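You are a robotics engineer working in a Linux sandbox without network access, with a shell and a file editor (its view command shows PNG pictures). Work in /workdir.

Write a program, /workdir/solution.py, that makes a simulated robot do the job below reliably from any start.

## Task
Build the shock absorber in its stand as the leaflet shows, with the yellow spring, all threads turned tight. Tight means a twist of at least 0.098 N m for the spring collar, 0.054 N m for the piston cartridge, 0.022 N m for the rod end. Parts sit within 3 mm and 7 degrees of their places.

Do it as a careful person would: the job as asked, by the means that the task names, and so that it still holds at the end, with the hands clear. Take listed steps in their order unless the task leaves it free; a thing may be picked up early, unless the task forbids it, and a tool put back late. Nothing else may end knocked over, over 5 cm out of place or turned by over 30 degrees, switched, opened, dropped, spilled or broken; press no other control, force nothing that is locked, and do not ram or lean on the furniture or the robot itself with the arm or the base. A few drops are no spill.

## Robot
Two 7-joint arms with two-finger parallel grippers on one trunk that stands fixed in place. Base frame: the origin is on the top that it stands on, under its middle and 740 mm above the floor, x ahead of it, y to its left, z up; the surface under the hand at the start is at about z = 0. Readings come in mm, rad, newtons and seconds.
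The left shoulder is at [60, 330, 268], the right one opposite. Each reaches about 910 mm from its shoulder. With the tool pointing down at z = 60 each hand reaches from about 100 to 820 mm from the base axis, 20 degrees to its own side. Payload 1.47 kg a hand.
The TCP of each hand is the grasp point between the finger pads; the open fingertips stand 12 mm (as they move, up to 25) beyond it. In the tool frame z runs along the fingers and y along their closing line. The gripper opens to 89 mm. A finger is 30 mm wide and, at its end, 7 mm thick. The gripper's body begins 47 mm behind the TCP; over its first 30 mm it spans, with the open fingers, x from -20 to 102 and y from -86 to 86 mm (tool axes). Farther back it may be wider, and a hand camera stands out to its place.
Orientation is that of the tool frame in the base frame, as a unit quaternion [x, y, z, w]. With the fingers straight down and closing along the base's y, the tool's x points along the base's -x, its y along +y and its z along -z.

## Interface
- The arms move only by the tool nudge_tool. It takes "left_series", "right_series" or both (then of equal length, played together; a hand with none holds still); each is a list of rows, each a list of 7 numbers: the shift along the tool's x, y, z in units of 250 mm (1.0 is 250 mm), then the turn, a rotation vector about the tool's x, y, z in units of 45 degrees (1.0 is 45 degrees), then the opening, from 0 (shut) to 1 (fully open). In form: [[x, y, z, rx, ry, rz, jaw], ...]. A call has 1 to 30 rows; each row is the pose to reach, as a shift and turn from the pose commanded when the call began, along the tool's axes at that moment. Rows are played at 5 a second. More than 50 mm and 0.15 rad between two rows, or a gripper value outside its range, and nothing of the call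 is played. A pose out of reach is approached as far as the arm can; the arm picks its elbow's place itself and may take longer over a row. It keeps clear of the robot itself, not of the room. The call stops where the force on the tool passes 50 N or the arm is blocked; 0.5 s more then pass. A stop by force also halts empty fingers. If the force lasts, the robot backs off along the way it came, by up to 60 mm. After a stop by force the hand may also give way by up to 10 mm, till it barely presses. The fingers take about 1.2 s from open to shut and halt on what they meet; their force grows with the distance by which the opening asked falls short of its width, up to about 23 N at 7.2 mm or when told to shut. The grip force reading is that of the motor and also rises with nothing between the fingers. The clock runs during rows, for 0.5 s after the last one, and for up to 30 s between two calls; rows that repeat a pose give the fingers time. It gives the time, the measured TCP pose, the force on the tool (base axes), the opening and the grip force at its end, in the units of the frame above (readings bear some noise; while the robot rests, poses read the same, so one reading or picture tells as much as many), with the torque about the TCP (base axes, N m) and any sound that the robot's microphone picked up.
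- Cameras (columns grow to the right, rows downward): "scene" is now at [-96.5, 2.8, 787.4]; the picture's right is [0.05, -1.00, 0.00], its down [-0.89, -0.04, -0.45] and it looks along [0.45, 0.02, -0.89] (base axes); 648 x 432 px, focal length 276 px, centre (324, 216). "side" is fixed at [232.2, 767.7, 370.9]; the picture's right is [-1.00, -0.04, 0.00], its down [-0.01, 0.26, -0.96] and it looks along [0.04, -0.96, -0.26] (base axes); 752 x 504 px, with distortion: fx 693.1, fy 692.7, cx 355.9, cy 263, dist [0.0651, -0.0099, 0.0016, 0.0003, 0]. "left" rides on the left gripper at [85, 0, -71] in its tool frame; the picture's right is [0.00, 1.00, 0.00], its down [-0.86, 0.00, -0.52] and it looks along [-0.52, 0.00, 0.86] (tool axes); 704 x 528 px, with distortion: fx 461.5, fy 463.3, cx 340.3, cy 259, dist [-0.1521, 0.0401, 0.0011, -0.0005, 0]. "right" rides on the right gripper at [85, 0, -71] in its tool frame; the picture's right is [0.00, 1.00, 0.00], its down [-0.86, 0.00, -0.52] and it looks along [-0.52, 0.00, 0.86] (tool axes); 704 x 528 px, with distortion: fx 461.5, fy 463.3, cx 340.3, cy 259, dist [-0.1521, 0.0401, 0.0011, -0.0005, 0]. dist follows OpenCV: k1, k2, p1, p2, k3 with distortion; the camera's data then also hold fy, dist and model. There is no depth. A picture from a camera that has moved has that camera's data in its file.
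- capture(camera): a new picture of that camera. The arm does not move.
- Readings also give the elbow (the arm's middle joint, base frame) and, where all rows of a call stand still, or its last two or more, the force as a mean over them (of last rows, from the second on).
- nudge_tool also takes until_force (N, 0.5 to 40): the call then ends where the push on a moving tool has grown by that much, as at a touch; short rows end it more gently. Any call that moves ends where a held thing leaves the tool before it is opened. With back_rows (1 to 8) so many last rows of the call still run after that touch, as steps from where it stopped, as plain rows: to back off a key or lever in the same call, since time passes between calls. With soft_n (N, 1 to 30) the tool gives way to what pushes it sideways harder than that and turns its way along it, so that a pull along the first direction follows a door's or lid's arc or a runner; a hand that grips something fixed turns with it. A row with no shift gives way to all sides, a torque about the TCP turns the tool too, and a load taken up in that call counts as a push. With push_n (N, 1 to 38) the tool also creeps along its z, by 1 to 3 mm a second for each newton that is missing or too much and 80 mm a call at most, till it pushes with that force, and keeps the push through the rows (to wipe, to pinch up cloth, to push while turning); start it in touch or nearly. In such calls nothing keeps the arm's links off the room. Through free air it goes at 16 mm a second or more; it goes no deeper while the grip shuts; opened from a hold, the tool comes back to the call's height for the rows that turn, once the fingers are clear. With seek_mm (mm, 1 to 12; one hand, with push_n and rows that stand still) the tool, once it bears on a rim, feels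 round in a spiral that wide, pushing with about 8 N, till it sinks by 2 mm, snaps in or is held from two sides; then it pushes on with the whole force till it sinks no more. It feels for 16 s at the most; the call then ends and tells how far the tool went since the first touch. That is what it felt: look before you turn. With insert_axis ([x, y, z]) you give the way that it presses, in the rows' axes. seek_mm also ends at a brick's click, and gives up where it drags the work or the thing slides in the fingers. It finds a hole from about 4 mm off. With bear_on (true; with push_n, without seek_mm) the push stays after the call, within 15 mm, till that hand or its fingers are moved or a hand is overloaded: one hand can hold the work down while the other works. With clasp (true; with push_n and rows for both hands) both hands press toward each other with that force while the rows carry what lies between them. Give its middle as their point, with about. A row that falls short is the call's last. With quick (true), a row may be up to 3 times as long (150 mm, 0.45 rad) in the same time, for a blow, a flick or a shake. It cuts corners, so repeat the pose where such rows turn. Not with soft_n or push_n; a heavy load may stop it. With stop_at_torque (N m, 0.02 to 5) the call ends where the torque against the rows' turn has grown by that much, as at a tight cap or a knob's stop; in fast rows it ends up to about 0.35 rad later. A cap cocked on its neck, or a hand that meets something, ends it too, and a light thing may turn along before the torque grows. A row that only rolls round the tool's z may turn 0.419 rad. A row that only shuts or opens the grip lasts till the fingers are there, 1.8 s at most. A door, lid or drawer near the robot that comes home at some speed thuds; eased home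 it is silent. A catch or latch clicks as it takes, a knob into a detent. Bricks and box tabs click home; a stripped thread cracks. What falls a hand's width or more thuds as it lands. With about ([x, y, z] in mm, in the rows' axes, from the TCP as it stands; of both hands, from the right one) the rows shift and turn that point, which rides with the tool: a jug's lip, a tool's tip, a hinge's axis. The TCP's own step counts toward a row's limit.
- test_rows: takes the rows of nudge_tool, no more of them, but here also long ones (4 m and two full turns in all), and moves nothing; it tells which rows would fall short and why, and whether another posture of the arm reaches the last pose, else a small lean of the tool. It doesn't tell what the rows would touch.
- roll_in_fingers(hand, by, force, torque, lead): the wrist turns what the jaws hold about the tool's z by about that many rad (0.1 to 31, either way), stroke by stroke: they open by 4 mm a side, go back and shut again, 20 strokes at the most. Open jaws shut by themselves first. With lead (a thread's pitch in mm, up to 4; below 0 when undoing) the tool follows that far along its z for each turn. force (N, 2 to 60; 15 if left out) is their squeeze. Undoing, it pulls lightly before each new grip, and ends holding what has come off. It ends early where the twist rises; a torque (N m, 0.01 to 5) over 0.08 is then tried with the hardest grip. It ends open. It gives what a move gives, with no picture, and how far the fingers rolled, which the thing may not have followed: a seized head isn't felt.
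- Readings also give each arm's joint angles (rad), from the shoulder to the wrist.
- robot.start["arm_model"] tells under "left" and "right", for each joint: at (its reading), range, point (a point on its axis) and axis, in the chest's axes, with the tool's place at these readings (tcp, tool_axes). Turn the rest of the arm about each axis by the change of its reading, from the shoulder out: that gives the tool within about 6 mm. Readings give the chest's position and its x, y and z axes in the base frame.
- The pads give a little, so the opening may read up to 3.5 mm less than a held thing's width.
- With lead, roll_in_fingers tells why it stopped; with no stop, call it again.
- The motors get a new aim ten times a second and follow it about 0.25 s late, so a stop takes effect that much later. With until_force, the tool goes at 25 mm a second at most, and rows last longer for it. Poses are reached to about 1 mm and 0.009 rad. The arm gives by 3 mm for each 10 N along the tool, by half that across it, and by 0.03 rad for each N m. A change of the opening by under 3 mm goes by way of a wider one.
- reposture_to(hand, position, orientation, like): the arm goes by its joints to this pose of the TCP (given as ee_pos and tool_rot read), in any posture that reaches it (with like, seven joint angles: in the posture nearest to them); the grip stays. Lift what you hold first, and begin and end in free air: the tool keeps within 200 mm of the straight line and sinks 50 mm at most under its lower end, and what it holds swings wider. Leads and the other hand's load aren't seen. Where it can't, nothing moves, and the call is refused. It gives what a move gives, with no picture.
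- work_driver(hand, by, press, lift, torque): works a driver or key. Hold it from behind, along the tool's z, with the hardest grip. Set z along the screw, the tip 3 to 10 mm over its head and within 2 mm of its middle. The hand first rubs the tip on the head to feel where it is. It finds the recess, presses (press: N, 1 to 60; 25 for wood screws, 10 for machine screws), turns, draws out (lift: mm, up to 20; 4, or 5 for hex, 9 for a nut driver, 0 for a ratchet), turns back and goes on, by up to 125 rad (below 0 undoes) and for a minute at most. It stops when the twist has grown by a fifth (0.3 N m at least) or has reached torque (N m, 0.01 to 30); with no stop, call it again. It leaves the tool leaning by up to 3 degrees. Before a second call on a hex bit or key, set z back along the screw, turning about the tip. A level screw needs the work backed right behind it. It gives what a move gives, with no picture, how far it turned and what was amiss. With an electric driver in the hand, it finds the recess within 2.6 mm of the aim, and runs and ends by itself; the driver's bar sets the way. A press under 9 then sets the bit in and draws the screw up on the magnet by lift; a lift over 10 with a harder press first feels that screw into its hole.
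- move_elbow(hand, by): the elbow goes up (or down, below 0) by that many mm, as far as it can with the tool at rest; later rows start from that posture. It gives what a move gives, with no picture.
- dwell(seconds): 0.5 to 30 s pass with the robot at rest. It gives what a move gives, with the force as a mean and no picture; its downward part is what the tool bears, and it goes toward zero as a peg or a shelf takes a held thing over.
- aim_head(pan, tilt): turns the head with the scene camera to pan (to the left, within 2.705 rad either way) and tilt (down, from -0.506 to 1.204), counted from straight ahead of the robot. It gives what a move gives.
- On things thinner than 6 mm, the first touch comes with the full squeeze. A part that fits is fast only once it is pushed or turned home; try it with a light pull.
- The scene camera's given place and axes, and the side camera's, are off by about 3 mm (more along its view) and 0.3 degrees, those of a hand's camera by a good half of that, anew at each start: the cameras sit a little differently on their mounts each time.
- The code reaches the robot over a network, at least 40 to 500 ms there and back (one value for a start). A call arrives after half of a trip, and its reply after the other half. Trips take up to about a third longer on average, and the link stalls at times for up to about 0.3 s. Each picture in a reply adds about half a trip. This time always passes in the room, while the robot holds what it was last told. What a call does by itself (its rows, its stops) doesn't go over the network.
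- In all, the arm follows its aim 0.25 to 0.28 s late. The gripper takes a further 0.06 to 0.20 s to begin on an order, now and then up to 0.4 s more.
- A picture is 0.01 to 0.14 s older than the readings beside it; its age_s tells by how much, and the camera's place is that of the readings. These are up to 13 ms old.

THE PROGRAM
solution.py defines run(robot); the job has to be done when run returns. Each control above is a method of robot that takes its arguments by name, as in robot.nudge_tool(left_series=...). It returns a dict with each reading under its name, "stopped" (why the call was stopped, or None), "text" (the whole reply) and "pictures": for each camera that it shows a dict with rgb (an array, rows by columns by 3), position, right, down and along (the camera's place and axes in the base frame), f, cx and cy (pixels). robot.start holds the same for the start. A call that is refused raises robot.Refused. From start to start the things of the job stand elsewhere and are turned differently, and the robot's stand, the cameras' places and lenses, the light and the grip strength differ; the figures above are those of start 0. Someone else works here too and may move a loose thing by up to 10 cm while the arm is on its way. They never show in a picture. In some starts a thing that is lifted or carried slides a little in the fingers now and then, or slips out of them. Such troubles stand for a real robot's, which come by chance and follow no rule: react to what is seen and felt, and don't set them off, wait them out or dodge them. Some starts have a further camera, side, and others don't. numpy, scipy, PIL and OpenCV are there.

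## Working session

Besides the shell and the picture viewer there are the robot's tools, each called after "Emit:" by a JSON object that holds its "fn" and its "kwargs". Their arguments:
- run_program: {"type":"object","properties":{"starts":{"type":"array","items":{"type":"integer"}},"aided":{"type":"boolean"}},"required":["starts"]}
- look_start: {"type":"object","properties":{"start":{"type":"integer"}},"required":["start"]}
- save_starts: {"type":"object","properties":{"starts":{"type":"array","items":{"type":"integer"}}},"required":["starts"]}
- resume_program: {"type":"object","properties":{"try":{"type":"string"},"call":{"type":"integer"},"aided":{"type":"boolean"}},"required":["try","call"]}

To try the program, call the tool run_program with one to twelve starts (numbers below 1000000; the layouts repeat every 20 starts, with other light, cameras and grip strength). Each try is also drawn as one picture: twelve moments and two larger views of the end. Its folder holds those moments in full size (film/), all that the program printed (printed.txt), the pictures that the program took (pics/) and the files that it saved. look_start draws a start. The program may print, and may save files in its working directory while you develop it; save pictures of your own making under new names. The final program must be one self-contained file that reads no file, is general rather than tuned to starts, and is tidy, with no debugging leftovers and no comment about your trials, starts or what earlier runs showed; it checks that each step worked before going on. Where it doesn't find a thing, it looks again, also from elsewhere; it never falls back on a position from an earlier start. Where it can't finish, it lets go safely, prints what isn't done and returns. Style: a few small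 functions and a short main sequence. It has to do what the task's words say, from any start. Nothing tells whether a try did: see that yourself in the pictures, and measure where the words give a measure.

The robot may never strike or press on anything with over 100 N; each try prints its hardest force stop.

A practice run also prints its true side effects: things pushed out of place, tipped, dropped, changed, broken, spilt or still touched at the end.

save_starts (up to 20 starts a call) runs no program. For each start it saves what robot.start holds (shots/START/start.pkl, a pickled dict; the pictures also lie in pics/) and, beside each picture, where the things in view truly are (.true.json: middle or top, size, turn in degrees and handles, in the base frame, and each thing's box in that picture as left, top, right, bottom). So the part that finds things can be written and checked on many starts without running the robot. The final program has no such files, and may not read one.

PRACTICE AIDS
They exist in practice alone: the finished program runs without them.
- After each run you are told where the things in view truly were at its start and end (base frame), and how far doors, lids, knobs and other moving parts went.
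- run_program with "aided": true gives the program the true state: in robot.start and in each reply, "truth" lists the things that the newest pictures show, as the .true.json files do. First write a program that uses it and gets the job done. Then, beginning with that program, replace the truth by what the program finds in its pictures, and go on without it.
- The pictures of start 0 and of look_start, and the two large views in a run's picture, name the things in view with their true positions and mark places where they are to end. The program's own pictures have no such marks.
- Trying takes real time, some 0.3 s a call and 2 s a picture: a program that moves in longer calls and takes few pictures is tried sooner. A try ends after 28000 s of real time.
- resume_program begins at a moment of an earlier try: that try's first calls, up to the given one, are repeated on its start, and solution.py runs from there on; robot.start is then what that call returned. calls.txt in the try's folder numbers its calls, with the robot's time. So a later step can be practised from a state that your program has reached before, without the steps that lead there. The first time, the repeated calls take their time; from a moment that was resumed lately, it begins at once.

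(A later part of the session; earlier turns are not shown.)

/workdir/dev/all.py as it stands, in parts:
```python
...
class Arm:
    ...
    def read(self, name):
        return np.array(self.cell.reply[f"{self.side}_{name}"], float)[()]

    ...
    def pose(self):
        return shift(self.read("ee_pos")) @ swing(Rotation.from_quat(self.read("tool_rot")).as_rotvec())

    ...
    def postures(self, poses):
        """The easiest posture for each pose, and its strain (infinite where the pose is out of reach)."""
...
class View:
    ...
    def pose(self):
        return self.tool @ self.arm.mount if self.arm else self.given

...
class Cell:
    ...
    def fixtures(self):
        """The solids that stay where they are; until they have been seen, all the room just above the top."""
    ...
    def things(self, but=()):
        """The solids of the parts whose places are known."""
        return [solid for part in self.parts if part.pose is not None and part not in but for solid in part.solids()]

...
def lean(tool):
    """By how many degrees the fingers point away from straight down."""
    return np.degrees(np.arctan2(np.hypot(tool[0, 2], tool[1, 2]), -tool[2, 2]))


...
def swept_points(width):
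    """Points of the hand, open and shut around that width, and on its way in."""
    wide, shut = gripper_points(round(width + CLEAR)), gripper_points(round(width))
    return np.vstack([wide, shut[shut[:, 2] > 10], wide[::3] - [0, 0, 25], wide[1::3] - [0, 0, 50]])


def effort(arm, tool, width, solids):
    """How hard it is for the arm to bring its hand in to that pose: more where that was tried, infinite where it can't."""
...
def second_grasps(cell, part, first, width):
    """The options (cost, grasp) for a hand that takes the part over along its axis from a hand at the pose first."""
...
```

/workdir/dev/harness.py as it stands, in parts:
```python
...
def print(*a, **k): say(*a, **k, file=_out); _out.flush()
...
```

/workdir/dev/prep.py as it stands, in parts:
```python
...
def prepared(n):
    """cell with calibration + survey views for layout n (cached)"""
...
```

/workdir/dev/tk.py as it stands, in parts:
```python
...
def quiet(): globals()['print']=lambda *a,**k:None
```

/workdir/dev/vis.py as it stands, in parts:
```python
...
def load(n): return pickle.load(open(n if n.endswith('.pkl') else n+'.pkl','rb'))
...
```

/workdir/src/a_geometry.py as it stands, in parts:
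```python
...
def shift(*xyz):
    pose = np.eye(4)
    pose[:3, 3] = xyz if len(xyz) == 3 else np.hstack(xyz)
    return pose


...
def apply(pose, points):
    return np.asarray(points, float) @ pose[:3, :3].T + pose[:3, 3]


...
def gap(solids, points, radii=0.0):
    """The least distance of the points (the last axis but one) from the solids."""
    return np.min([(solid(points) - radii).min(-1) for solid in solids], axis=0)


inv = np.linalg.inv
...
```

```bash
cd /workdir && cat src/h_build.py src/i_main.py; cat dev/t_plan2.py dev/x_full.py dev/harness.py dev/state.py dev/tk.py dev/prep.py; ls dev
```

```text
# ---------------------------------------------------------------- building a part in

PIVOT = shift(0, 0, 20)
SLOT_PLAY = 3.5


def measure_axis(cell, views):
    """Finds how the shock absorber, which rocks a little in its stand, leans."""
    firm = [part for part in cell.built if not isinstance(part, Spring)]
    if firm:
        shape = Shape([piece._replace(frame=part.place @ piece.frame) for part in firm for piece in part.pieces])
        others, pivot = cell.fixtures() + cell.things(but=firm), cell.stand @ PIVOT
        trials = [fit(shape, pivot @ turn("x", tilt) @ inv(PIVOT), views, pivot, [0.6, 0.6, 0.3, 1.5, 1.5, 0], others) for tilt in (-3.5, 0, 3.5)]
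        cell.axis, share = max(trials, key=lambda trial: trial[1])
        print("axis", [round(t[1], 2) for t in trials], (inv(cell.stand) @ cell.axis @ [0, 0, 20, 1])[:3], (inv(cell.stand) @ cell.axis @ [0, 0, cell.mouth, 1])[:3])  # DEV
        for part in cell.built:
            part.pose = cell.axis @ part.place


def over_stand(cell, arm):
    """Carries the part to just above the stand; gives the turn about the stand's axis at which it is held there."""
    part, grasp = arm.load, inv(arm.hold)
    low = cell.stand @ shift(0, 0, cell.lowest(part, grasp, arm.width))
    wished = turn("z", -15 * arm.sign)[:3, 0]
    options = []
    for degrees in ANY_SPIN if cell.built else (0, 180):
        spin, askew = turn("z", degrees), not part.round and degrees % 180 > 0
        options.append((angle(-(low @ spin @ grasp)[:3, 0], wished) / 60 + 10 * askew, spin))
    solids = cell.fixtures() + cell.things(but=[part, *cell.built])
    spin, = cheapest(options, lambda spin: effort(arm, low @ spin @ grasp, arm.width, solids), "no way to the stand")
    cell.tried.append(low @ spin @ grasp)
    overhang = max(0, -apply(grasp, gripper_points(round(arm.width)))[:, 2].min())
    arm.go(cell.axis @ shift(0, 0, cell.mouth + overhang + 12) @ spin @ grasp)
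    arm.slide(arm.aim)
    return spin


def line_up(cell, arm, level):
    """Measures the held part and the shock absorber below it, around that height, with both hands' cameras."""
    part, observer = arm.load, cell.other(arm)
    points = np.vstack([apply(part.pose, part.cloud[part.cloud[:, 2] < 12][::2]), apply(cell.axis, grid([0], [0], level - np.arange(0, 30, 3)))])
    observer.grip(FULL_OPENING)
    views = cell.watch(observer, points, 2, (20, 35), but=[part, *cell.built]) + [cell.capture(arm)]
    observer.park()
    measure_hold(arm, views)
    measure_axis(cell, views)


def put(cell, arm):
    """Threads the held part onto the shock absorber and lowers it as far as the hand can go."""
    def tool(axis, height):
        return axis @ shift(0, 0, height) @ spin @ inv(arm.hold)

    def height():
        return (inv(cell.axis) @ part.pose)[2, 3]

    part = arm.load
    spin, entered = over_stand(cell, arm), max(part.gate - 6, part.seat + part.play - 1)
    for _ in range(5):
        line_up(cell, arm, height() - 12)
        arm.slide(tool(cell.axis, height()), step=3, until_force=3)
        if arm.slide(tool(cell.axis, part.gate + 2.5), step=3, until_force=3):
            arm.settle(tool(cell.axis, part.gate + 2.5), 0.3)
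            state(arm, 'above'); print((inv(cell.axis) @ part.pose)[:3, 3])  # DEV
            arm.slide(shift((entered - part.gate - 2.5) * cell.axis[:3, 2]) @ arm.aim, step=1, until_force=3)
        state(arm, 'entered'); print((inv(cell.axis) @ part.pose)[:3, 3])  # DEV
        if height() < (part.gate + entered) / 2 + 0.5:
            break
        arm.slide(shift(12 * cell.axis[:3, 2]) @ arm.aim)
    else:
        raise Trouble(f"the {part.name} does not go on")
    part.height, part.spin = height(), np.degrees(np.arctan2(spin[1, 0], spin[0, 0]))


def set_upright(cell, arm, aside=0.0):
    """Brings the shock absorber upright by the part on it that the hand holds."""
    tool = cell.stand @ shift(0, aside, 0) @ arm.load.place @ inv(arm.hold)
    arm.slide(tool, step=2, until_force=5)
    arm.settle(tool)
    cell.axis = cell.stand
    state(arm, 'upright')  # DEV


def press_home(cell, arm):
    """Lowers the held part on the shock absorber till it bears on something, or the hand can go no lower."""
    part = arm.load
    lowest = cell.lowest(part, inv(arm.hold), arm.width)
    for height, step, force in [(lowest + 3, 2.5, 4), (lowest - 3, 0.7, 3)]:
        if height < part.height:
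            arm.slide(shift(0, 0, height - part.height) @ arm.aim, step=step, until_force=force)
            part.height = part.pose[2, 3]
        state(arm, 'low'); print((inv(cell.stand) @ part.pose)[:3, 3], lowest)  # DEV


def screw(cell, arm):
    """Turns the held part down its thread, till the twist has twice risen well beyond what it needs."""
    part, arm.load = arm.load, None
    stops = []
    while len(stops) < 6 and not part.tight:
        stop = cell.call("roll_in_fingers", hand=arm.side, by=31.0, force=15, torque=2 * part.torque + 0.01, lead=1.0)["stopped"]
        state(arm, 'rolled'); print(brief(cell.reply))  # DEV
        arm.aim, arm.opening = arm.pose, float(arm.read("grip_width"))
        if stop and "twist" not in stop:
            raise Trouble(f"turning the {part.name} ended: {stop}")
        stops.append(bool(stop))
        part.tight = sum(stops[-2:]) == 2
        arm.settle(shift(*cell.stand[:2, 3], arm.pose[2, 3]) @ DOWN, 0.8)


def inspect(cell, part):
    """Looks whether the part is on the shock absorber, and how high."""
    part.height, part.pose = None, cell.axis @ shift(0, 0, cell.mouth)
    views = close_views(cell, apply(cell.axis @ shift(0, 0, part.seat), part.cloud), (20, 35), but=[part, *cell.built])
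    part.pose = None
    measure_axis(cell, views)
    others, finds = cell.fixtures() + cell.things(), []
    for height, spin in grid(np.arange(part.seat, part.gate + 4, 6), [0] if part.round or not cell.built else [0, 45, 90, 135]):
        pose = cell.axis @ shift(0, 0, height) @ turn("z", spin)
        slack = [0.7, 0.7, 2, 1, 1, 15 * (not part.round)] if cell.built else [0.6, 0.6, 2, 3, 2, 0]
        finds.append(fit(part, pose, views, pose, slack, others))
    pose, share = max(finds, key=lambda find: find[1])
    place = inv(cell.axis) @ pose
    print("inspect", part.name, len(views), [(round(s, 2), round((inv(cell.axis) @ p)[2, 3], 1)) for p, s in sorted(finds, key=lambda f: -f[1])[:4]], place[:3, 3], true(cell, part))  # DEV
    if share > 0.35:
        part.pose, part.height, part.spin = pose, place[2, 3], np.degrees(np.arctan2(place[1, 0], place[0, 0]))
    if part.done:
        part.height = part.seat
    else:
        part.tight = False


def advance(cell, part):
    """Brings the part onto the shock absorber, or takes hold of it there, and gets it as far home as that hold allows."""
    if part.height is None:
        locate(cell, part)
        arm = pick(cell, part)
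        put(cell, arm)
    else:
        arm, grasp = approach(cell, part)
        close_on(arm, part, grasp)
    set_upright(cell, arm)
    press_home(cell, arm)
    if part.torque and in_line(inv(arm.hold), 1.2) and part.height < part.seat + part.play + 1.5:
        screw(cell, arm)
    let_go(arm)


def build_in(cell, part):
    """Works on the part till it is seen to be home."""
    cell.tried.clear()
    for _ in range(8):
        print("=====", part.name, cell.robot.n - 1, cell.reply["clock"])  # DEV
        try:
            advance(cell, part)
        except Trouble as trouble:
            print(f"Trying again: {trouble}.")
            clear_hands(cell)
        if part.height is not None or part.pose is None:
            with suppress(Trouble):
                inspect(cell, part)
        if part.done:
            return
    raise Trouble(f"the {part.name} could not be built in")


def straighten(cell):
    """Tightening turns and tips the shock absorber within its play in the stand; this sets it straight again."""
    top, aside = cell.parts[-1], 0.0
    for back in (SLOT_PLAY, 0, 0, 0, 0):
        print("===== straighten", cell.robot.n - 1, cell.reply["clock"], top.spin, aside)  # DEV
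        cell.tried.clear()
        arm, grasp = approach(cell, top)
        close_on(arm, top, grasp)
        top.spin += back
        set_upright(cell, arm, aside)
        let_go(arm)
        inspect(cell, top)
        if not top.done:
            build_in(cell, top)
        tipped = (inv(cell.stand) @ top.pose)[1, 3]
        if abs(tipped) < 2:
            return
        aside -= 0.6 * np.sign(tipped)


# ---------------------------------------------------------------- the job

def run(robot):
    cell = Cell(robot)
    try:
        find_parts(cell, get_ready(cell))
        for part in cell.parts:
            build_in(cell, part)
        straighten(cell)
    except Trouble as trouble:
        print(f"Stopped: {trouble}.")
    finally:
        clear_hands(cell)
    missing = [part.name for part in cell.parts if not part.done]
    print(f"Not done: {', '.join(missing)}." if missing else "The shock absorber is built.")
# plans for the real layouts
from prep import *
quiet()
for n in map(int,sys.argv[1:]):
    cell,vs,th=prepared(n)
    for arm in cell.arms:
        j,_=arm.postures(arm.rest); cell.reply[arm.side+'_joint angles']=j[0]; cell.reply[arm.side+'_ee_pos']=arm.rest[:3,3]; cell.reply[arm.side+'_tool_rot']=Rotation.from_matrix(arm.rest[:3,:3]).as_quat(); arm.aim=arm.rest
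    f=f'/tmp/poses{n}.pkl'
    if not os.path.exists(f):
        for part in cell.parts:
            fs=search(cell,part,vs,th[part.name]['centre'][:2],(25,25)); fs=[x for x in fs if len(part.pieces)==1 or abs(angle(x[1][:3,2],UP)-th[part.name]['tilt'])<30] or fs; part.pose=fs[0][1]
        pickle.dump([p.pose for p in cell.parts],open(f,'wb'))
    for p,P in zip(cell.parts,pickle.load(open(f,'rb'))): p.pose=shift(0,0,np.clip(-gap(cell.fixtures(),apply(P,p.cloud)),0,1))@P
    out=[]
    for part in cell.parts:
        try:
            arm,g=plan_grasp(cell,part); ho=np.isinf(putting_cost(cell,part,g)); o=inv(g.tool)@[0,0,np.mean([b[:2] for b in part.bands if b[2]==g.width][0]),1]
            s=f"{arm.side[0]} p{lean(g.tool):.0f} l{lean(part.pose@g.tool):.0f} x{o[0]:.0f} z{o[2]:.0f}{' HO' if ho else ''}"
            if ho:
                arm.load,arm.hold,arm.width=part,inv(g.tool),g.width
                class Got(Exception): pass
                def go(p): raise Got(p)
                arm.go=go
                try: hand_over(cell,arm)
                except Got as e:
                    tb=e.__traceback__.tb_next; L=tb.tb_frame.f_locals; s+=f" >w{L['grasp'].width:.0f} z{inv(L['grasp'].tool)[2,3]:.0f} l{lean(e.args[0]):.0f},{lean(L['pose']@L['grasp'].tool):.0f}"
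                except Trouble: s+=' NOHO'
                arm.load=None
            else:
                arm.load,arm.hold,arm.width=part,inv(g.tool),g.width; arm.go=lambda p:None; arm.slide=lambda p:None
                try: sp=over_stand(cell,arm); s+='' if part.round or abs(sp[0,0])>.99 else ' ASKEW'
                except Trouble: s+=' NOPUT'
                arm.load=None
        except Trouble as e: s='NONE'
        out.append(f'{s:21s}'); part.height=part.seat; part.pose=cell.stand@part.place; cell.tried.clear()
    print(f'{n:2d}','|'.join(out),flush=True)
_run = run
def run(robot):
    import resource
    robot = Recorder(robot)
    try: _run(robot)
    except Exception: print(_tb.format_exc()); raise
    u = resource.getrusage(0)
    say(open('out.txt').read().splitlines()[-1], sum('Trying again' in l for l in open('out.txt')), 'retries', u.ru_maxrss // 1024, 'MB', round(u.ru_utime), 's')


# ======== dev harness
import pickle as _pickle, time as _time, traceback as _tb
np.set_printoptions(suppress=True, precision=2, linewidth=200, legacy='1.25')
_out = open('out.txt', 'w'); say = print
def print(*a, **k): say(*a, **k, file=_out); _out.flush()
_plain = (np.ndarray, float, int, bool, str, type(None), np.floating)
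def snapshot(cell):
    keep = lambda o: {k: v for k, v in vars(o).items() if isinstance(v, _plain)}
    return keep(cell), [keep(a) | {'load': a.load and a.load.name} for a in cell.arms], [{k: v for k, v in keep(p).items() if k in ('pose', 'height', 'tight', 'spin')} for p in cell.parts]
def restore(cell):
    import base64
    c, arms, parts = _pickle.loads(base64.b64decode(STATE)); vars(cell).update(c)
    for p, d in zip(cell.parts, parts): vars(p).update(d)
    for a, d in zip(cell.arms, arms):
        vars(a).update(d); a.load = next((p for p in cell.parts if p.name == d['load']), None)
_cell_init = Cell.__init__
def _init(self, robot):
    _cell_init(self, robot); robot.cell = self
Cell.__init__ = _init
class Recorder:
    def __init__(s, robot):
        s.robot, s.start, s.Refused = robot, robot.start, robot.Refused
        s.f = open('log.pkl', 'wb'); s.states = open('states.pkl', 'wb'); s.cell = None; s.n = 0; s.truth = {}; s.save('start', {}, robot.start)
    def save(s, name, k, r):
        if isinstance(r, dict):
            for t in r.get('truth') or []: s.truth[t['name']] = t
            r = dict(r)
            r['pictures'] = {c: {**p, 'rgb': cv2.imencode('.png', p['rgb'], [16, 1])[1]} for c, p in (r.get('pictures') or {}).items()}
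        _pickle.dump((name, k, r), s.f); s.f.flush(); s.n += 1
    def __getattr__(s, name):
        def call(**k):
            s.states.write(_pickle.dumps((s.n - 1, snapshot(s.cell) if s.cell else None))); s.states.flush()
            try: r = getattr(s.robot, name)(**k)
            except s.Refused as e:
                s.save(name, k, str(e)); print('REFUSED', name, e); raise
            s.save(name, k, r); return r
        return call
def true_pose(robot, name):
    t = robot.truth[name]; return np.array(t['centre'], float), t
def state(arm, tag=''):
    r = arm.cell.reply; h = arm.side
    print(f"[{arm.cell.robot.n-1}]", tag, h, 't', r['clock'], r[h+'_ee_pos'], 'F', r[h+'_ft_force'], 'T', r[h+'_torque'], 'w', r[h+'_grip_width'], r[h+'_finger_force'], (r['stopped'] or '')[:90])
def from_truth(cell):
    for p in cell.parts:
        t = cell.robot.truth.get(p.name)
        if t and t['tilt'] in (0, 180):
            p.pose = shift(t['centre']) @ turn('zx', t['yaw'] + 90, t['tilt']) @ shift(0, 0, -p.length / 2)
def brief(r): return [l for l in r['text'].split('\n') if not l.startswith(('left', 'right', 'clock', 'chest', 'head'))]
def true(cell, part):
    t = getattr(cell.robot, 'truth', {}).get(part.name)
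    return t and f"TRUE {np.int32(t['centre']).tolist()} tilt {t['tilt']} yaw {t['yaw']:.0f}"
STATE = b'gASVRBQAAAAAAAB9lCiMBWJvYXJklIwWbnVtcHkuX2NvcmUubXVsdGlhcnJheZSMDF9yZWNvbnN0cnVjdJSTlIwFbnVtcHmUjAduZGFycmF5lJOUSwCFlEMBYpSHlFKUKEsBSwRLBIaUaAWMBWR0eXBllJOUjAJmOJSJiIeUUpQoSwOMATyUTk5OSv////9K/////0sAdJRiiUOAb4R/E///7z+mU1f42cFOv/UrOb3P8kG+UEV6a5HPcEAIX1f42cFOP2qEfxP//+8/EQxBpcJXZD5ZBqrdQBUwQA5+OLZB30E+2aW/FNZYZL76///////vP/rc3JsoNNO+AAAAAAAAAAAAAAAAAAAAAAAAAAAAAAAAAAAAAAAA8D+UdJRijAVzdGFuZJRoBGgHSwCFlGgJh5RSlChLAUsESwSGlGgRiUOAb4R/E///7z+mU1f42cFOv/UrOb3P8kG+HJmr8iLfbUAIX1f42cFOP2qEfxP//+8/EQxBpcJXZD7f0ZNuCw4wQA5+OLZB30E+2aW/FNZYZL76///////vP10sinU9QNS+AAAAAAAAAAAAAAAAAAAAAAAAAAAAAAAAAAAAAAAA8D+UdJRijAdsZWFmbGV0lGgEaAdLAIWUaAmHlFKUKEsBSwRLBIaUaBGJQ4BUJjlkkHHvP9UghXTsw8e/AAAAAAAAAAA5gS9amCl8QNUghXTsw8c/VCY5ZJBx7z8AAAAAAAAAAAUmNoeOmhDAAAAAAAAAAAAAAAAAAAAAAAAAAAAAAPA/AAAAAAAAAAAAAAAAAAAAAAAAAAAAAAAAAAAAAAAAAAAAAAAAAADwP5R0lGKMBGF4aXOUaARoB0sAhZRoCYeUUpQoSwFLBEsEhpRoEYlDgBtec5n6/+8/en5v8+rOUL+si/czVpVgPxlgLEI33W1ANwBZUmGoUD8yaapa6f/vPy93TKXpknI/4vj3QLplMEDYP5AGDJ9gvymSbge+kHK/JlQbJOb/7z/8n4idlc7EvwAAAAAAAAAAAAAAAAAAAAAAAAAAAAAAAAAAAAAAAPA/lHSUYnVdlCh9lCiMBHNpZGWUjARsZWZ0lIwEc2lnbpRLAYwEemVyb5RoBGgHSwCFlGgJh5RSlChLAUsHhZRoEYlDOEVkWMUbGfM/w9MrZRni4r/ecYqO5PLnvwhyUMJMmwJAjBU1mIbh2b8MPPceLrn0P+49XHLc6QPAlHSUYowGbGltaXRzlGgEaAdLAIWUaAmHlFKUKEsBSwdLAoaUaBGJQ3CQiCmRRG8IwJCIKZFEbwhA3xXB/1YyAMAng6Pk1XkAQJCIKZFEbwjAkIgpkURvCEDlszwP7s6qvy9uowG8RQlAkIgpkURvCMCQiCmRRG8IQGXkLOxph/q/X3tmSYDaCECQiCmRRG8IwJCIKZFEbwhAlHSUYowEYXhlc5RoBGgHSwCFlGgJh5RSlChLAUsHSwOGlGgRiUOoAAAAAAAAAAAAAAAAAAAAAAAAAAAAAPC/HOviNhrA7T+neccpOpLXPwAAAAAAAAAAPQrXo3A9yj+tad5xio7gv4Lix5i7luq/EoPAyqFF3j/b+X5qvHTpP1uxv+yePNi/EFg5tMh26L+oV8oyxLHiP6yL22gAb9E/6Nms+lxt4z/o2az6XG3pPy1DHOviNiq/LUMc6+I2Oj8tQxzr4jYavwAAAAAAAPA/lHSUYowGcGl2b3RzlGgEaAdLAIWUaAmHlFKUKEsBSwdLA4aUaBGJQ6jNzMzMzAxOQJqZmZmZoXRAZmZmZma+cEDNzMzMzAxOQJqZmZmZoXRAZmZmZma+cEAAAAAAAAAAADQzMzMzG35AZmZmZmb2f0AAAAAAAIBGQJqZmZmZEX1AZmZmZmamgEDNzMzMzEx1QAAAAAAAWHFAAAAAAADAf0DNzMzMzEx1QAAAAAAAWHFAAAAAAADAf0A0MzMzMxN5QM3MzMzM7GxAAAAAAACweUCUdJRijARob21llGgEaAdLAIWUaAmHlFKUKEsBSwRLBIaUaBGJQ4AAAAAAAADwvwAAAAAAAAAALUMc6+I2Or+amZmZmRF5QAAAAAAAAAAAAAAAAAAA8D8tQxzr4jYaP83MzMzM7GxALUMc6+I2Oj8tQxzr4jYaPwAAAAAAAPC/MzMzMzNTcEAAAAAAAAAAAAAAAAAAAAAAAAAAAAAAAAAAAAAAAADwP5R0lGKMA2FpbZRoBGgHSwCFlGgJh5RSlChLAUsESwSGlGgOjAJmOJSJiIeUUpQoSwNoEk5OTkr/////Sv////9LAHSUYolDgAra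FNuI9u6/QqV6eZ4n0D/jPUbjZ7x7v2+0rRdM/21AHQy4Q2wn0D/fyv3eufbuP0L6pgZzJmU/rNOBZ2rrMEAsKZ4l1YF9P0Tskt952kk/Itz07cj/77+CXjCN7NhkQAAAAAAAAAAAAAAAAAAAAAAAAAAAAAAAAAAAAAAAAPA/lHSUYowHb3BlbmluZ5RLAIwFbW91bnSUaARoB0sAhZRoCYeUUpQoSwFLBEsEhpRoEYlDgKO3yJH06lM/gyE9EG1U678abkgaUKXgv3c6mz0D/lRAUBedr/n/7z+9cmQl9H0Svy6ES04FGGQ/twqy8Vzk+r/o4n4SPHZhv5rdXhJTpeC/Oee2fWdU6z8Y7e7lEH9RwAAAAAAAAAAAAAAAAAAAAAAAAAAAAAAAAAAAAAAAAPA/lHSUYowDbWF0lGgEaAdLAIWUaAmHlFKUKEsBSwOFlGhaiUMYAAAAAIDtV0AAAAAA4ANbQAAAAAAQXFxAlHSUYowEaG9sZJRoBGgHSwCFlGgJh5RSlChLAUsESwSGlGhaiUOAqatf2rP/77/1nPjEMhh3v88x4sYGLHo/ACw88UN32T/rc/F4HfJ2v8EJlCu9/+8/HmohwAlMdz8AsJYzkOHIv0R6V6hwTXq/YQS4vEkmdz/Rbg9Es//vv4AGZk2IAEBAAAAAAAAAAAAAAAAAAAAAAAAAAAAAAAAAAAAAAAAA8D+UdJRijAV3aWR0aJRHQC0AAAAAAACMBHJlc3SUaARoB0sAhZRoCYeUUpQoSwFLBEsEhpRoEYlDgAAAAAAAALC8AAAAAAAA8L8HXBQzJqZhOQAAAAAAQHVAAAAAAAAA8L8AAAAAAACwPAdcFDMmpqE8AAAAAADAd0AHXBQzJqahvAAAAAAAAAAAAAAAAAAA8L8AAAAAAAB5QAAAAAAAAAAAAAAAAAAAAAAAAAAAAAAAAAAAAAAAAPA/lHSUYowEbG9hZJSMB3JvZCBlbmSUdX2UKGgtjAVyaWdodJRoL0r/////aDBoBGgHSwCFlGgJh5RSlChLAUsHhZRoEYlDOAiPNo5Yi98/YRqGj4gpkT/KGvUQje64P69fsBu2Lf8/aR1VTRB1X782WaMeotHyPyswZHWrZwTAlHSUYmg3aARoB0sAhZRoCYeUUpQoSwFLB0sChpRoEYlDcJCIKZFEbwjAkIgpkURvCEDfFcH/VjIAwCeDo+TVeQBAkIgpkURvCMCQiCmRRG8IQOWzPA/uzqq/L26jAbxFCUCQiCmRRG8IwJCIKZFEbwhAZeQs7GmH+r9fe2ZJgNoIQJCIKZFEbwjAkIgpkURvCECUdJRiaD5oBGgHSwCFlGgJh5RSlChLAUsHSwOGlGgRiUOoAAAAAAAAAAAAAAAAAAAAAAAAAAAAAPA/m+Ydp+hI3r/+1HjpJjHsPwAAAAAAAAAArK3YX3ZPjj92cRsN4C2APx6n6Egu/+8/5IOezarP4b+gibDh6ZXqPy1DHOviNlo/nKIjufyH6D9MpgpGJXXgPwtGJXUCmti/MZkqGJXU4b8YJlMFo5LqPy1DHOviNhq/LUMc6+I2Gj8AAAAAAAAAAAAAAAAAAPC/lHSUYmhFaARoB0sAhZRoCYeUUpQoSwFLB0sDhpRoEYlDqM3MzMzMDE5AZmZmZmaedMBmZmZmZr5wQM3MzMzMDE5AZmZmZmaedMBmZmZmZr5wQJmZmZmZGVBAmZmZmZl5dMAzMzMzM4eBQAAAAAAAAFtAZmZmZmamcsAAAAAAAICBQGdmZmZmtnhAzczMzMxsWsBmZmZmZj5/QGdmZmZmtnhAzczMzMxsWsBmZmZmZj5/QAAAAAAAqHxAMzMzMzOzT8BmZmZmZi55QJR0lGJoTGgEaAdLAIWUaAmHlFKUKEsBSwRLBIaUaBGJQ4AAAAAAAADwvwAAAAAAAAAALUMc6+I2Gj+amZmZmal8QAAAAAAAAAAAAAAAAAAA8D8AAAAAAAAAADMzMzMzs0/ALUMc6+I2Gr8AAAAAAAAAAAAAAAAAAPC/MjMzMzOjb0AAAAAAAAAAAAAAAAAAAAAAAAAAAAAAAAAAAAAAAADwP5R0lGJoU2gEaAdLAIWUaAmHlFKUKEsBSwRLBIaUaBGJQ4AAAAAAAACwvAAAAAAAAPA/B1wUMyamYTkAAAAAAEB1QAAAAAAAAPA/AAAAAAAAsDwHXBQzJqahvAAAAAAAwHfAB1wUMyamobwAAAAAAAAAAAAAAAAAAPC/AAAAAAAAeUAAAAAAAAAAAAAAAAAAAAAAAAAAAAAAAAAAAAAAAADwP5R0lGJoXkdAVkAAAAAAAGhfaARoB0sAhZRoCYeUUpQoSwFLBEsEhpRoEYlDgKi8SHyZtnI/JiSL2Edj679yD/GNrIzgv56um5FwN1VADHdIgen/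7z/9dzdnT85sP2SNfRcssmg/KRpYnve1qr9KUunrqPRIv7LS+s29jOC/Vy+uSFZj6z+B0PHjzZxRwAAAAAAAAAAAAAAAAAAAAAAAAAAAAAAAAAAAAAAAAPA/lHSUYmhmaARoB0sAhZRoCYeUUpQoSwFLA4WUaFqJQxgAAAAA8PpbQAAAAACArl5AAAAAAMA0X0CUdJRiaHxOaG1oBGgHSwCFlGgJh5RSlChLAUsESwSGlGhaiUOA+E8iT2mQ0L/4Bd/x3+juPwcaHaei/jC/sEgjL5D2JMA09lcb1OjuP7q4nL9mkNA/w5RLofqFaz8A2owDgFS4v4YvCgqnIms/3Yuj+TVJRD+DvcwX9P/vv5j6qQmUYzpAAAAAAAAAAAAAAAAAAAAAAAAAAAAAAAAAAAAAAAAA8D+UdJRiaHRHQDvMzMzMzM1odWigdWVdlCh9lCiMBHBvc2WUaARoB0sAhZRoCYeUUpQoSwFLBEsEhpRoEYlDgBtec5n6/+8/en5v8+rOUL+si/czVpVgP5KPU08J3m1ANwBZUmGoUD8yaapa6f/vPy93TKXpknI/+C9Xe250MEDYP5AGDJ9gvymSbge+kHK/JlQbJOb/7z/OhbYv5AEpQAAAAAAAAAAAAAAAAAAAAAAAAAAAAAAAAAAAAAAAAPA/lHSUYowGaGVpZ2h0lGgCjAZzY2FsYXKUk5RoDowCZjiUiYiHlFKUKEsDaBJOTk5K/////0r/////SwB0lGJDCHib0P4yVSlAlIaUUpSMBXRpZ2h0lIl1fZQoaLhoBGgHSwCFlGgJh5RSlChLAUsESwSGlGgRiUOAG15zmfr/7z96fm/z6s5Qv6yL9zNWlWA/z0pOAr7fbUA3AFlSYahQPzJpqlrp/+8/L3dMpemScj9F43paAJMwQNg/kAYMn2C/KZJuB76Qcr8mVBsk5v/vP6ceY6gha0NAAAAAAAAAAAAAAAAAAAAAAAAAAAAAAAAAAAAAAAAA8D+UdJRiaL9LJ2jJiXV9lChouGgEaAdLAIWUaAmHlFKUKEsBSwRLBIaUaBGJQ4AbXnOZ+v/vP3p+b/PqzlC/rIv3M1aVYD+0FxaN6eFtQDcAWVJhqFA/MmmqWun/7z8vd0yl6ZJyP177rPPjuTBA2D+QBgyfYL8pkm4HvpByvyZUGyTm/+8/WrakD4oVUkAAAAAAAAAAAAAAAAAAAAAAAAAAAAAAAAAAAAAAAADwP5R0lGJov0dAUiAAAAAAAGjJiXV9lChouGgEaAdLAIWUaAmHlFKUKEsBSwRLBIaUaBGJQ4AbXnOZ+v/vP3p+b/PqzlC/rIv3M1aVYD/D4C4twuNtQDcAWVJhqFA/MmmqWun/7z8vd0yl6ZJyP5Jr26P52jBA2D+QBgyfYL8pkm4HvpByvyZUGyTm/+8/FsyuTYQ1WUAAAAAAAAAAAAAAAAAAAAAAAAAAAAAAAAAAAAAAAADwP5R0lGJov0dAWUAAAAAAAGjJiXV9lChouGgEaAdLAIWUaAmHlFKUKEsBSwRLBIaUaBGJQ4AbXnOZ+v/vP3p+b/PqzlC/rIv3M1aVYD8e642rVuBtQDcAWVJhqFA/MmmqWun/7z8vd0yl6ZJyP4fxah6wnTBA2D+QBgyfYL8pkm4HvpByvyZUGyTm/+8/fI1n8nEFSEAAAAAAAAAAAAAAAAAAAAAAAAAAAAAAAAAAAAAAAADwP5R0lGJov2jBaMRDCM4jNwJUGkhAlIaUUpRoyYl1fZQoaLhoBGgHSwCFlGgJh5RSlChLAUsESwSGlGgRiUOAG15zmfr/7z96fm/z6s5Qv6yL9zNWlWA/kJJKbRvlbUA3AFlSYahQPzJpqlrp/+8/L3dMpemScj/RmTm0JPMwQNg/kAYMn2C/KZJuB76Qcr8mVBsk5v/vP+HlZ03saV5AAAAAAAAAAAAAAAAAAAAAAAAAAAAAAAAAAAAAAAAA8D+UdJRiaL9owWjEQwjBmHE0bHReQJSGlFKUaMmJdX2UKGi4aARoB0sAhZRoCYeUUpQoSwFLBEsEhpRoWolDgGlZlBlE8O4/WDjkYNNY0D8BrUqHp6ZOP7hHVL2t4m1AubjoMtpY0L97hSd9L/DuP1QxMedz4HE/mPfWdYjMMEDMA0m3YpQrP9q0SwotQ3K/CkLXG+v/7z/WTlUJjxlhQAAAAAAAAAAAAAAAAAAAAAAAAAAAAAAAAAAAAAAAAPA/lHSUYmi/TmjJiXVlh5Qu'
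import pickle,sys,time,glob,json
src=''.join(open(f).read() for f in sorted(glob.glob('/workdir/src/*.py')))
exec(compile(src,'/workdir/dev/all.py','exec')); open('/workdir/dev/all.py','w').write(src)
np.set_printoptions(suppress=True,precision=2,linewidth=200,legacy='1.25')
def true(cell,part): return ''
def state(*a): pass
def start(s): return pickle.load(open(f'/workdir/shots/{s}/start.pkl','rb'))
def truth(s):
    th={}
    for f in glob.glob(f'/workdir/shots/{s}/pics/*.true.json'):
        for t in json.load(open(f))['things']: th[t['name']]=t
    return th
def save(f,ims,cols=None):
    cols=cols or len(ims); h=max(i.shape[0] for i in ims); w=max(i.shape[1] for i in ims)
    M=np.zeros((h*((len(ims)+cols-1)//cols),w*cols,3),np.uint8)
    for k,i in enumerate(ims):
        if i.ndim==2: i=np.dstack([i]*3)
        M[(k//cols)*h:(k//cols)*h+i.shape[0],(k%cols)*w:(k%cols)*w+i.shape[1]]=np.clip(i,0,255)
    cv2.imwrite(f,M[:,:,::-1])
def rundir(r):
    return sorted(glob.glob('/workdir/runs/*'),key=lambda p:(int(p.split('/')[-1].split('_')[0]),p))[-1] if r=='-' else sorted(glob.glob(f'/workdir/runs/{r}*'))[0]
def readlog(r):
    out=[]; f=open(rundir(r)+'/log.pkl','rb')
    while True:
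        try: out.append(pickle.load(f))
        except EOFError: return out
def decode(r):
    if not isinstance(r,dict): return r
    r=dict(r); r['pictures']={c:{**p,'rgb':cv2.imdecode(p['rgb'],1)} for c,p in r['pictures'].items()}; return r
class Stub:
    class Refused(Exception): pass
    def __init__(s,r): s.start=r
def logcell(log):
    return Cell(Stub(decode(log[0][2])))
def logview(cell,log,k):
    name,kw,r=log[k]; last=[x[2] for x in log[:k] if isinstance(x[2],dict) and 'left_ee_pos' in x[2]][-1]; cell.reply={**cell.reply,**last,**decode(r)}; c=kw['camera']
    for a in cell.arms: a.opening=a.read('grip_width')
    v=View(cell.reply['pictures'][c],{a.side:a for a in cell.arms}.get(c)); v.k=k; return v
def logviews(cell,log,lo=0,hi=10**9):
    return [logview(cell,log,k) for k,(n,kw,r) in enumerate(log) if n=='capture' and lo<=k<=hi]
def logtruth(log,hi=10**9):
    th={}
    for n,kw,r in log[:hi]:
        if isinstance(r,dict):
            for t in r.get('truth') or []: th[t['name']]=t
    return th
def brief(r): return ''
def quiet(): globals()['print']=lambda *a,**k:None
from t6 import *
def prepared(n):
    """cell with calibration + survey views for layout n (cached)"""
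    log=readlog(gather(n)); cell=logcell(log); vs=logviews(cell,log); th=logtruth(log); f=f'/tmp/prep{n}.pkl'
    if os.path.exists(f):
        cell.board,cell.leaflet,cell.stand,cell.arms[0].mount,cell.arms[1].mount=pickle.load(open(f,'rb'))
    else:
        cell.board=find_board(vs[0]); cell.leaflet=find_leaflet([vs[0]],cell.board@shift(200,0,0),(90,200,30)); cell.stand=cell.board@STAND_PLACE
        S,_=fit(StandTop([]),cell.stand,vs[5:10:4],cell.stand,[6,6,0,0,0,1.5]); cell.stand=S; cell.board=S@inv(STAND_PLACE)
        calibrate(cell,vs[1:]); S,sh=fit(StandTop([]),S,vs[1:],S,[2,2,0,0,0,1.5]); cell.stand=S; cell.board=S@inv(STAND_PLACE)
        pickle.dump((cell.board,cell.leaflet,cell.stand,cell.arms[0].mount,cell.arms[1].mount),open(f,'wb'))
    cell.axis=cell.stand
    for a in cell.arms: a.mat=mat_colour(cell,[v for v in vs[1:] if v.arm is a])
    return cell,vs[1:],th
def overlay(view,items,centre,half,size=400,others=(),gain=1.3,image=None):
    c=view.project(np.array(centre,float)); px=half*view.focal[0]/np.linalg.norm(view.pose[:3,3]-centre); k=size/2/px
    M=np.array([[k,0,size/2-k*c[0]],[0,k,size/2-k*c[1]]])
    im=cv2.warpAffine(view.rgb if image is None else np.nan_to_num(image)[...,None]*np.float32([190,190,190]),M,(size,size),flags=cv2.INTER_CUBIC); im=np.ascontiguousarray((np.clip(im/255*gain,0,1)**.7*255).astype(np.uint8))
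    for shape,pose in items:
        p,t=shape.contour(apply(inv(pose),view.pose[:3,3])); p=apply(pose,p); p=p[view.sees(p,[*[q for s,P in items for q in s.solids(P)],*others])]
        for q in view.project(p)*k+M[:,2]: cv2.circle(im,(int(q[0]*8),int(q[1]*8)),7,(255,0,255),-1,cv2.LINE_AA,3)
    return im[::-1,::-1]
def snapview(cell,f,side):
    d=pickle.load(open(f'/workdir/runs/{f}.pkl','rb')); cell.reply={**cell.reply,**d['last']}
    for a in cell.arms: a.opening=a.read('grip_width')
    return View(d['pic'],cell.arms[side=='right'])

PAL=dict(red=(255,0,0),blue=(0,80,255),gold=(255,140,0),pale=(255,255,255),dark=(200,0,200),yellow=(0,200,0))
def classes(v):
    im=v.rgb.mean(-1,keepdims=True)*np.ones(3)*0.45
    for k in ('yellow','red','blue','gold','pale','dark'):
        m=v.colours[k][...,None]*(0.6 if k=='yellow' else 1); im=im*(1-m)+m*np.array(PAL[k])
    im[v.fingers>0]*=0.5
    return im[::-1,::-1]
all.py
at.py
base.py
dims.py
fake.py
groups.py
harness.py
layouts.py
m.png
m2.png
mkstate.py
mont.py
prep.py
replay.py
show.py
state.py
t1.py
t10.py
t11.py
t2.py
t3.py
t4.py
t5.py
t6.py
t7.py
t8.py
t9.py
t_find.py
t_plan.py
t_plan2.py
t_prof.py
tk.py
vis.py
x_dims.py
x_full.py
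x_gather.py
x_m1.py
x_m2.py
x_m3.py
x_m4.py
x_m5.py
x_m6.py
```

```bash
cd /workdir && python - <<'E'
import re
p='src/a_geometry.py'; s=open(p).read()
s=s.replace("""    return np.min([(solid(points) - radii).min(-1) for solid in solids], axis=0)
""","""    return reduce(np.minimum, [(solid(points) - radii).min(-1) for solid in solids], np.full(points.shape[:-2], np.inf)[()])
""")
open(p,'w').write(s)
E
cat > dev/t_rod.py <<'E'
from prep import *
quiet()
import builtins
P=builtins.print
n=int(sys.argv[1])
cell,vs,th=prepared(n)
for arm in cell.arms:
    j,_=arm.postures(arm.rest); cell.reply[arm.side+'_joint angles']=j[0]; cell.reply[arm.side+'_ee_pos']=arm.rest[:3,3]; cell.reply[arm.side+'_tool_rot']=Rotation.from_matrix(arm.rest[:3,:3]).as_quat(); arm.aim=arm.rest
for p,Q in zip(cell.parts,pickle.load(open(f'/tmp/poses{n}.pkl','rb'))): p.pose=shift(0,0,np.clip(-gap(cell.fixtures(),apply(Q,p.cloud)),0,1))@Q
for part in cell.parts[:-1]: part.height=part.seat; part.pose=cell.stand@part.place
part=cell.parts[-1]; P(part.pose, th['rod end'])
solids=cell.fixtures()+cell.things(but=[part])
for kind,ways in enumerate(part.grasps):
    for g in ways:
        tool=part.pose@g.tool
        if lean(tool)<66:
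            gp=gap(solids,apply(tool,swept_points(g.width)))
            if gp>0.3:
                sg=second_grasps(cell,part,g.tool,g.width)
                P(g.width,'pitch',round(lean(g.tool)),'lean',round(lean(tool)),inv(g.tool)[:3,3],'gap',round(gp,1),'cost',round(g.cost,1),'second',len(sg),[round(effort(a,tool,g.width,solids),1) for a in cell.arms])
E
cd dev && OMP_NUM_THREADS=1 python t_rod.py 3 | head -80
```

```text
[[ -0.01  -0.99   0.13 221.63]
 [ -0.14   0.13   0.98 259.84]
 [ -0.99  -0.01  -0.14   7.51]
 [  0.     0.     0.     1.  ]] {'name': 'rod end', 'centre': [223.0, 272.0, 5.0], 'size': [15.0, 11.0, 26.0], 'yaw': 172.0, 'tilt': 98, 'foot_top_z': [-2.0, 13.0]}
14.5 pitch 135 lean 37 [23.73  0.    9.67] gap 0.3 cost 1.8 second 0 [inf, inf]
14.5 pitch 120 lean 22 [26.59  0.   13.4 ] gap 0.9 cost 1.4 second 0 [inf, 0.2]
14.5 pitch 105 lean 7 [17.39  0.   17.74] gap 0.4 cost 0.3 second 0 [inf, inf]
14.5 pitch 105 lean 7 [23.39  0.   17.74] gap 1.1 cost 0.9 second 0 [inf, 0.5]
14.5 pitch 105 lean 7 [28.39  0.   17.74] gap 1.7 cost 1.6 second 0 [inf, 0.5]
14.5 pitch 75 lean 23 [ 6.39  0.   27.06] gap 0.8 cost 1.6 second 0 [inf, inf]
14.5 pitch 75 lean 23 [-6.39  0.   27.06] gap 0.8 cost 1.6 second 0 [inf, inf]
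14.5 pitch 105 lean 7 [-17.39  -0.    17.74] gap 0.4 cost 0.3 second 0 [inf, inf]
14.5 pitch 105 lean 7 [-23.39  -0.    17.74] gap 1.1 cost 0.9 second 0 [inf, 0.0]
14.5 pitch 105 lean 7 [-28.39   0.    17.74] gap 1.7 cost 1.6 second 0 [inf, 0.0]
14.5 pitch 120 lean 22 [-26.59   0.    13.4 ] gap 0.9 cost 1.4 second 0 [inf, 0.0]
14.5 pitch 135 lean 37 [-23.73   0.     9.67] gap 0.3 cost 1.8 second 0 [inf, inf]
10.6 pitch 135 lean 37 [15.24  0.   18.16] gap 2.0 cost 1.5 second 0 [0.9, 1.0]
10.6 pitch 60 lean 38 [-5.8  0.  25.4] gap 0.7 cost 1.4 second 0 [inf, inf]
10.6 pitch 60 lean 38 [ 5.8  0.  25.4] gap 0.7 cost 1.4 second 0 [inf, inf]
10.6 pitch 135 lean 37 [-15.24  -0.    18.16] gap 2.0 cost 1.5 second 0 [1.2, inf]
```

```bash
cd /workdir/dev && for n in 4 10; do (OMP_NUM_THREADS=1 python t_rod.py $n > /tmp/r$n.txt &) ; done; OMP_NUM_THREADS=1 python t_rod.py 14 > /tmp/r14.txt; sleep 3; cat /tmp/r4.txt /tmp/r10.txt /tmp/r14.txt; python - <<'E'
from prep import *
import builtins
for n in (3,4,10,14):
    b=pickle.load(open(f'/tmp/prep{n}.pkl','rb'))[0]; P=pickle.load(open(f'/tmp/poses{n}.pkl','rb'))[-1]
    builtins.print(n,(inv(b)@P)[:3,2:].T)
E
```

```text
[[ -0.01  -0.99   0.17 317.28]
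 [ -0.26   0.17   0.95 108.84]
 [ -0.97  -0.04  -0.25   9.74]
 [  0.     0.     0.     1.  ]] {'name': 'rod end', 'centre': [319.0, 121.0, 5.0], 'size': [15.0, 11.0, 26.0], 'yaw': -12.0, 'tilt': 98, 'foot_top_z': [-2.0, 13.0]}
14.5 pitch 120 lean 15 [26.59  0.   13.4 ] gap 0.9 cost 1.4 second 0 [0.0, 0.2]
14.5 pitch 105 lean 2 [17.39  0.   17.74] gap 1.7 cost 0.3 second 0 [2.2, 2.4]
14.5 pitch 105 lean 2 [23.39  0.   17.74] gap 1.9 cost 0.9 second 0 [0.0, 0.3]
14.5 pitch 105 lean 2 [28.39  0.   17.74] gap 1.9 cost 1.6 second 0 [0.0, 0.3]
14.5 pitch 105 lean 2 [-17.39  -0.    17.74] gap 1.7 cost 0.3 second 0 [2.3, 2.1]
14.5 pitch 105 lean 2 [-23.39  -0.    17.74] gap 1.9 cost 0.9 second 0 [0.1, 0.0]
14.5 pitch 105 lean 2 [-28.39   0.    17.74] gap 1.9 cost 1.6 second 0 [0.1, 0.0]
14.5 pitch 120 lean 15 [-26.59   0.    13.4 ] gap 0.9 cost 1.4 second 0 [0.2, 0.0]
10.6 pitch 135 lean 30 [15.24  0.   18.16] gap 0.6 cost 1.5 second 0 [inf, inf]
10.6 pitch 75 lean 30 [-5.2   0.   23.95] gap 1.2 cost 1.4 second 0 [0.7, 0.9]
10.6 pitch 60 lean 45 [-5.8  0.  23.7] gap 0.9 cost 1.4 second 0 [1.1, inf]
10.6 pitch 60 lean 45 [-5.8  0.  25.4] gap 2.0 cost 1.4 second 0 [0.4, inf]
10.6 pitch 75 lean 30 [ 5.2   0.   23.95] gap 1.2 cost 1.4 second 0 [0.5, 0.4]
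10.6 pitch 135 lean 30 [-15.24  -0.    18.16] gap 0.6 cost 1.5 second 0 [inf, inf]
10.6 pitch 150 lean 45 [-14.   -0.   15.5] gap 1.5 cost 1.4 second 0 [1.1, inf]
10.6 pitch 150 lean 45 [-14.   -0.   17.2] gap 0.4 cost 1.7 second 0 [inf, inf]
[[ -0.14   0.21   0.97 423.91]
 [  0.01   0.98  -0.21 100.21]
 [ -0.99  -0.02  -0.14   6.97]
 [  0.     0.     0.     1.  ]] {'name': 'rod end', 'centre': [436.0, 97.0, 5.0], 'size': [15.0, 11.0, 26.0], 'yaw': 78.0, 'tilt': 98, 'foot_top_z': [-2.0, 13.0]}
14.5 pitch 105 lean 7 [23.39  0.   17.74] gap 0.5 cost 0.9 second 0 [inf, inf]
14.5 pitch 105 lean 7 [28.39  0.   17.74] gap 1.1 cost 1.6 second 0 [0.2, 0.1]
14.5 pitch 105 lean 7 [-23.39  -0.    17.74] gap 0.5 cost 0.9 second 0 [inf, inf]
14.5 pitch 105 lean 7 [-28.39   0.    17.74] gap 1.1 cost 1.6 second 0 [0.0, 0.0]
10.6 pitch 135 lean 37 [15.24  0.   18.16] gap 1.3 cost 1.5 second 0 [1.3, 1.1]
10.6 pitch 135 lean 37 [-15.24  -0.    18.16] gap 1.3 cost 1.5 second 0 [1.0, 1.2]
[[  0.13   0.29  -0.95 211.71]
 [ -0.02  -0.96  -0.29 -56.53]
 [ -0.99   0.06  -0.11   6.7 ]
 [  0.     0.     0.     1.  ]] {'name': 'rod end', 'centre': [200.0, -60.0, 5.0], 'size': [15.0, 11.0, 26.0], 'yaw': -74.0, 'tilt': 98, 'foot_top_z': [-2.0, 13.0]}
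14.5 pitch 105 lean 9 [-28.39   0.    17.74] gap 0.4 cost 1.6 second 0 [inf, inf]
10.6 pitch 60 lean 37 [-5.8  0.  25.4] gap 0.4 cost 1.4 second 0 [inf, inf]
10.6 pitch 60 lean 37 [ 5.8  0.  25.4] gap 0.4 cost 1.4 second 0 [inf, inf]
3 [[  0.13   0.98  -0.14]
 [  2.79 243.9    7.51]]
4 [[  0.17   0.95  -0.25]
 [ -1.75 242.84   9.38]]
10 [[  0.97  -0.22  -0.14]
 [105.29 133.67   6.97]]
14 [[  -0.95   -0.29   -0.11]
 [-107.42  -22.2     6.7 ]]
```

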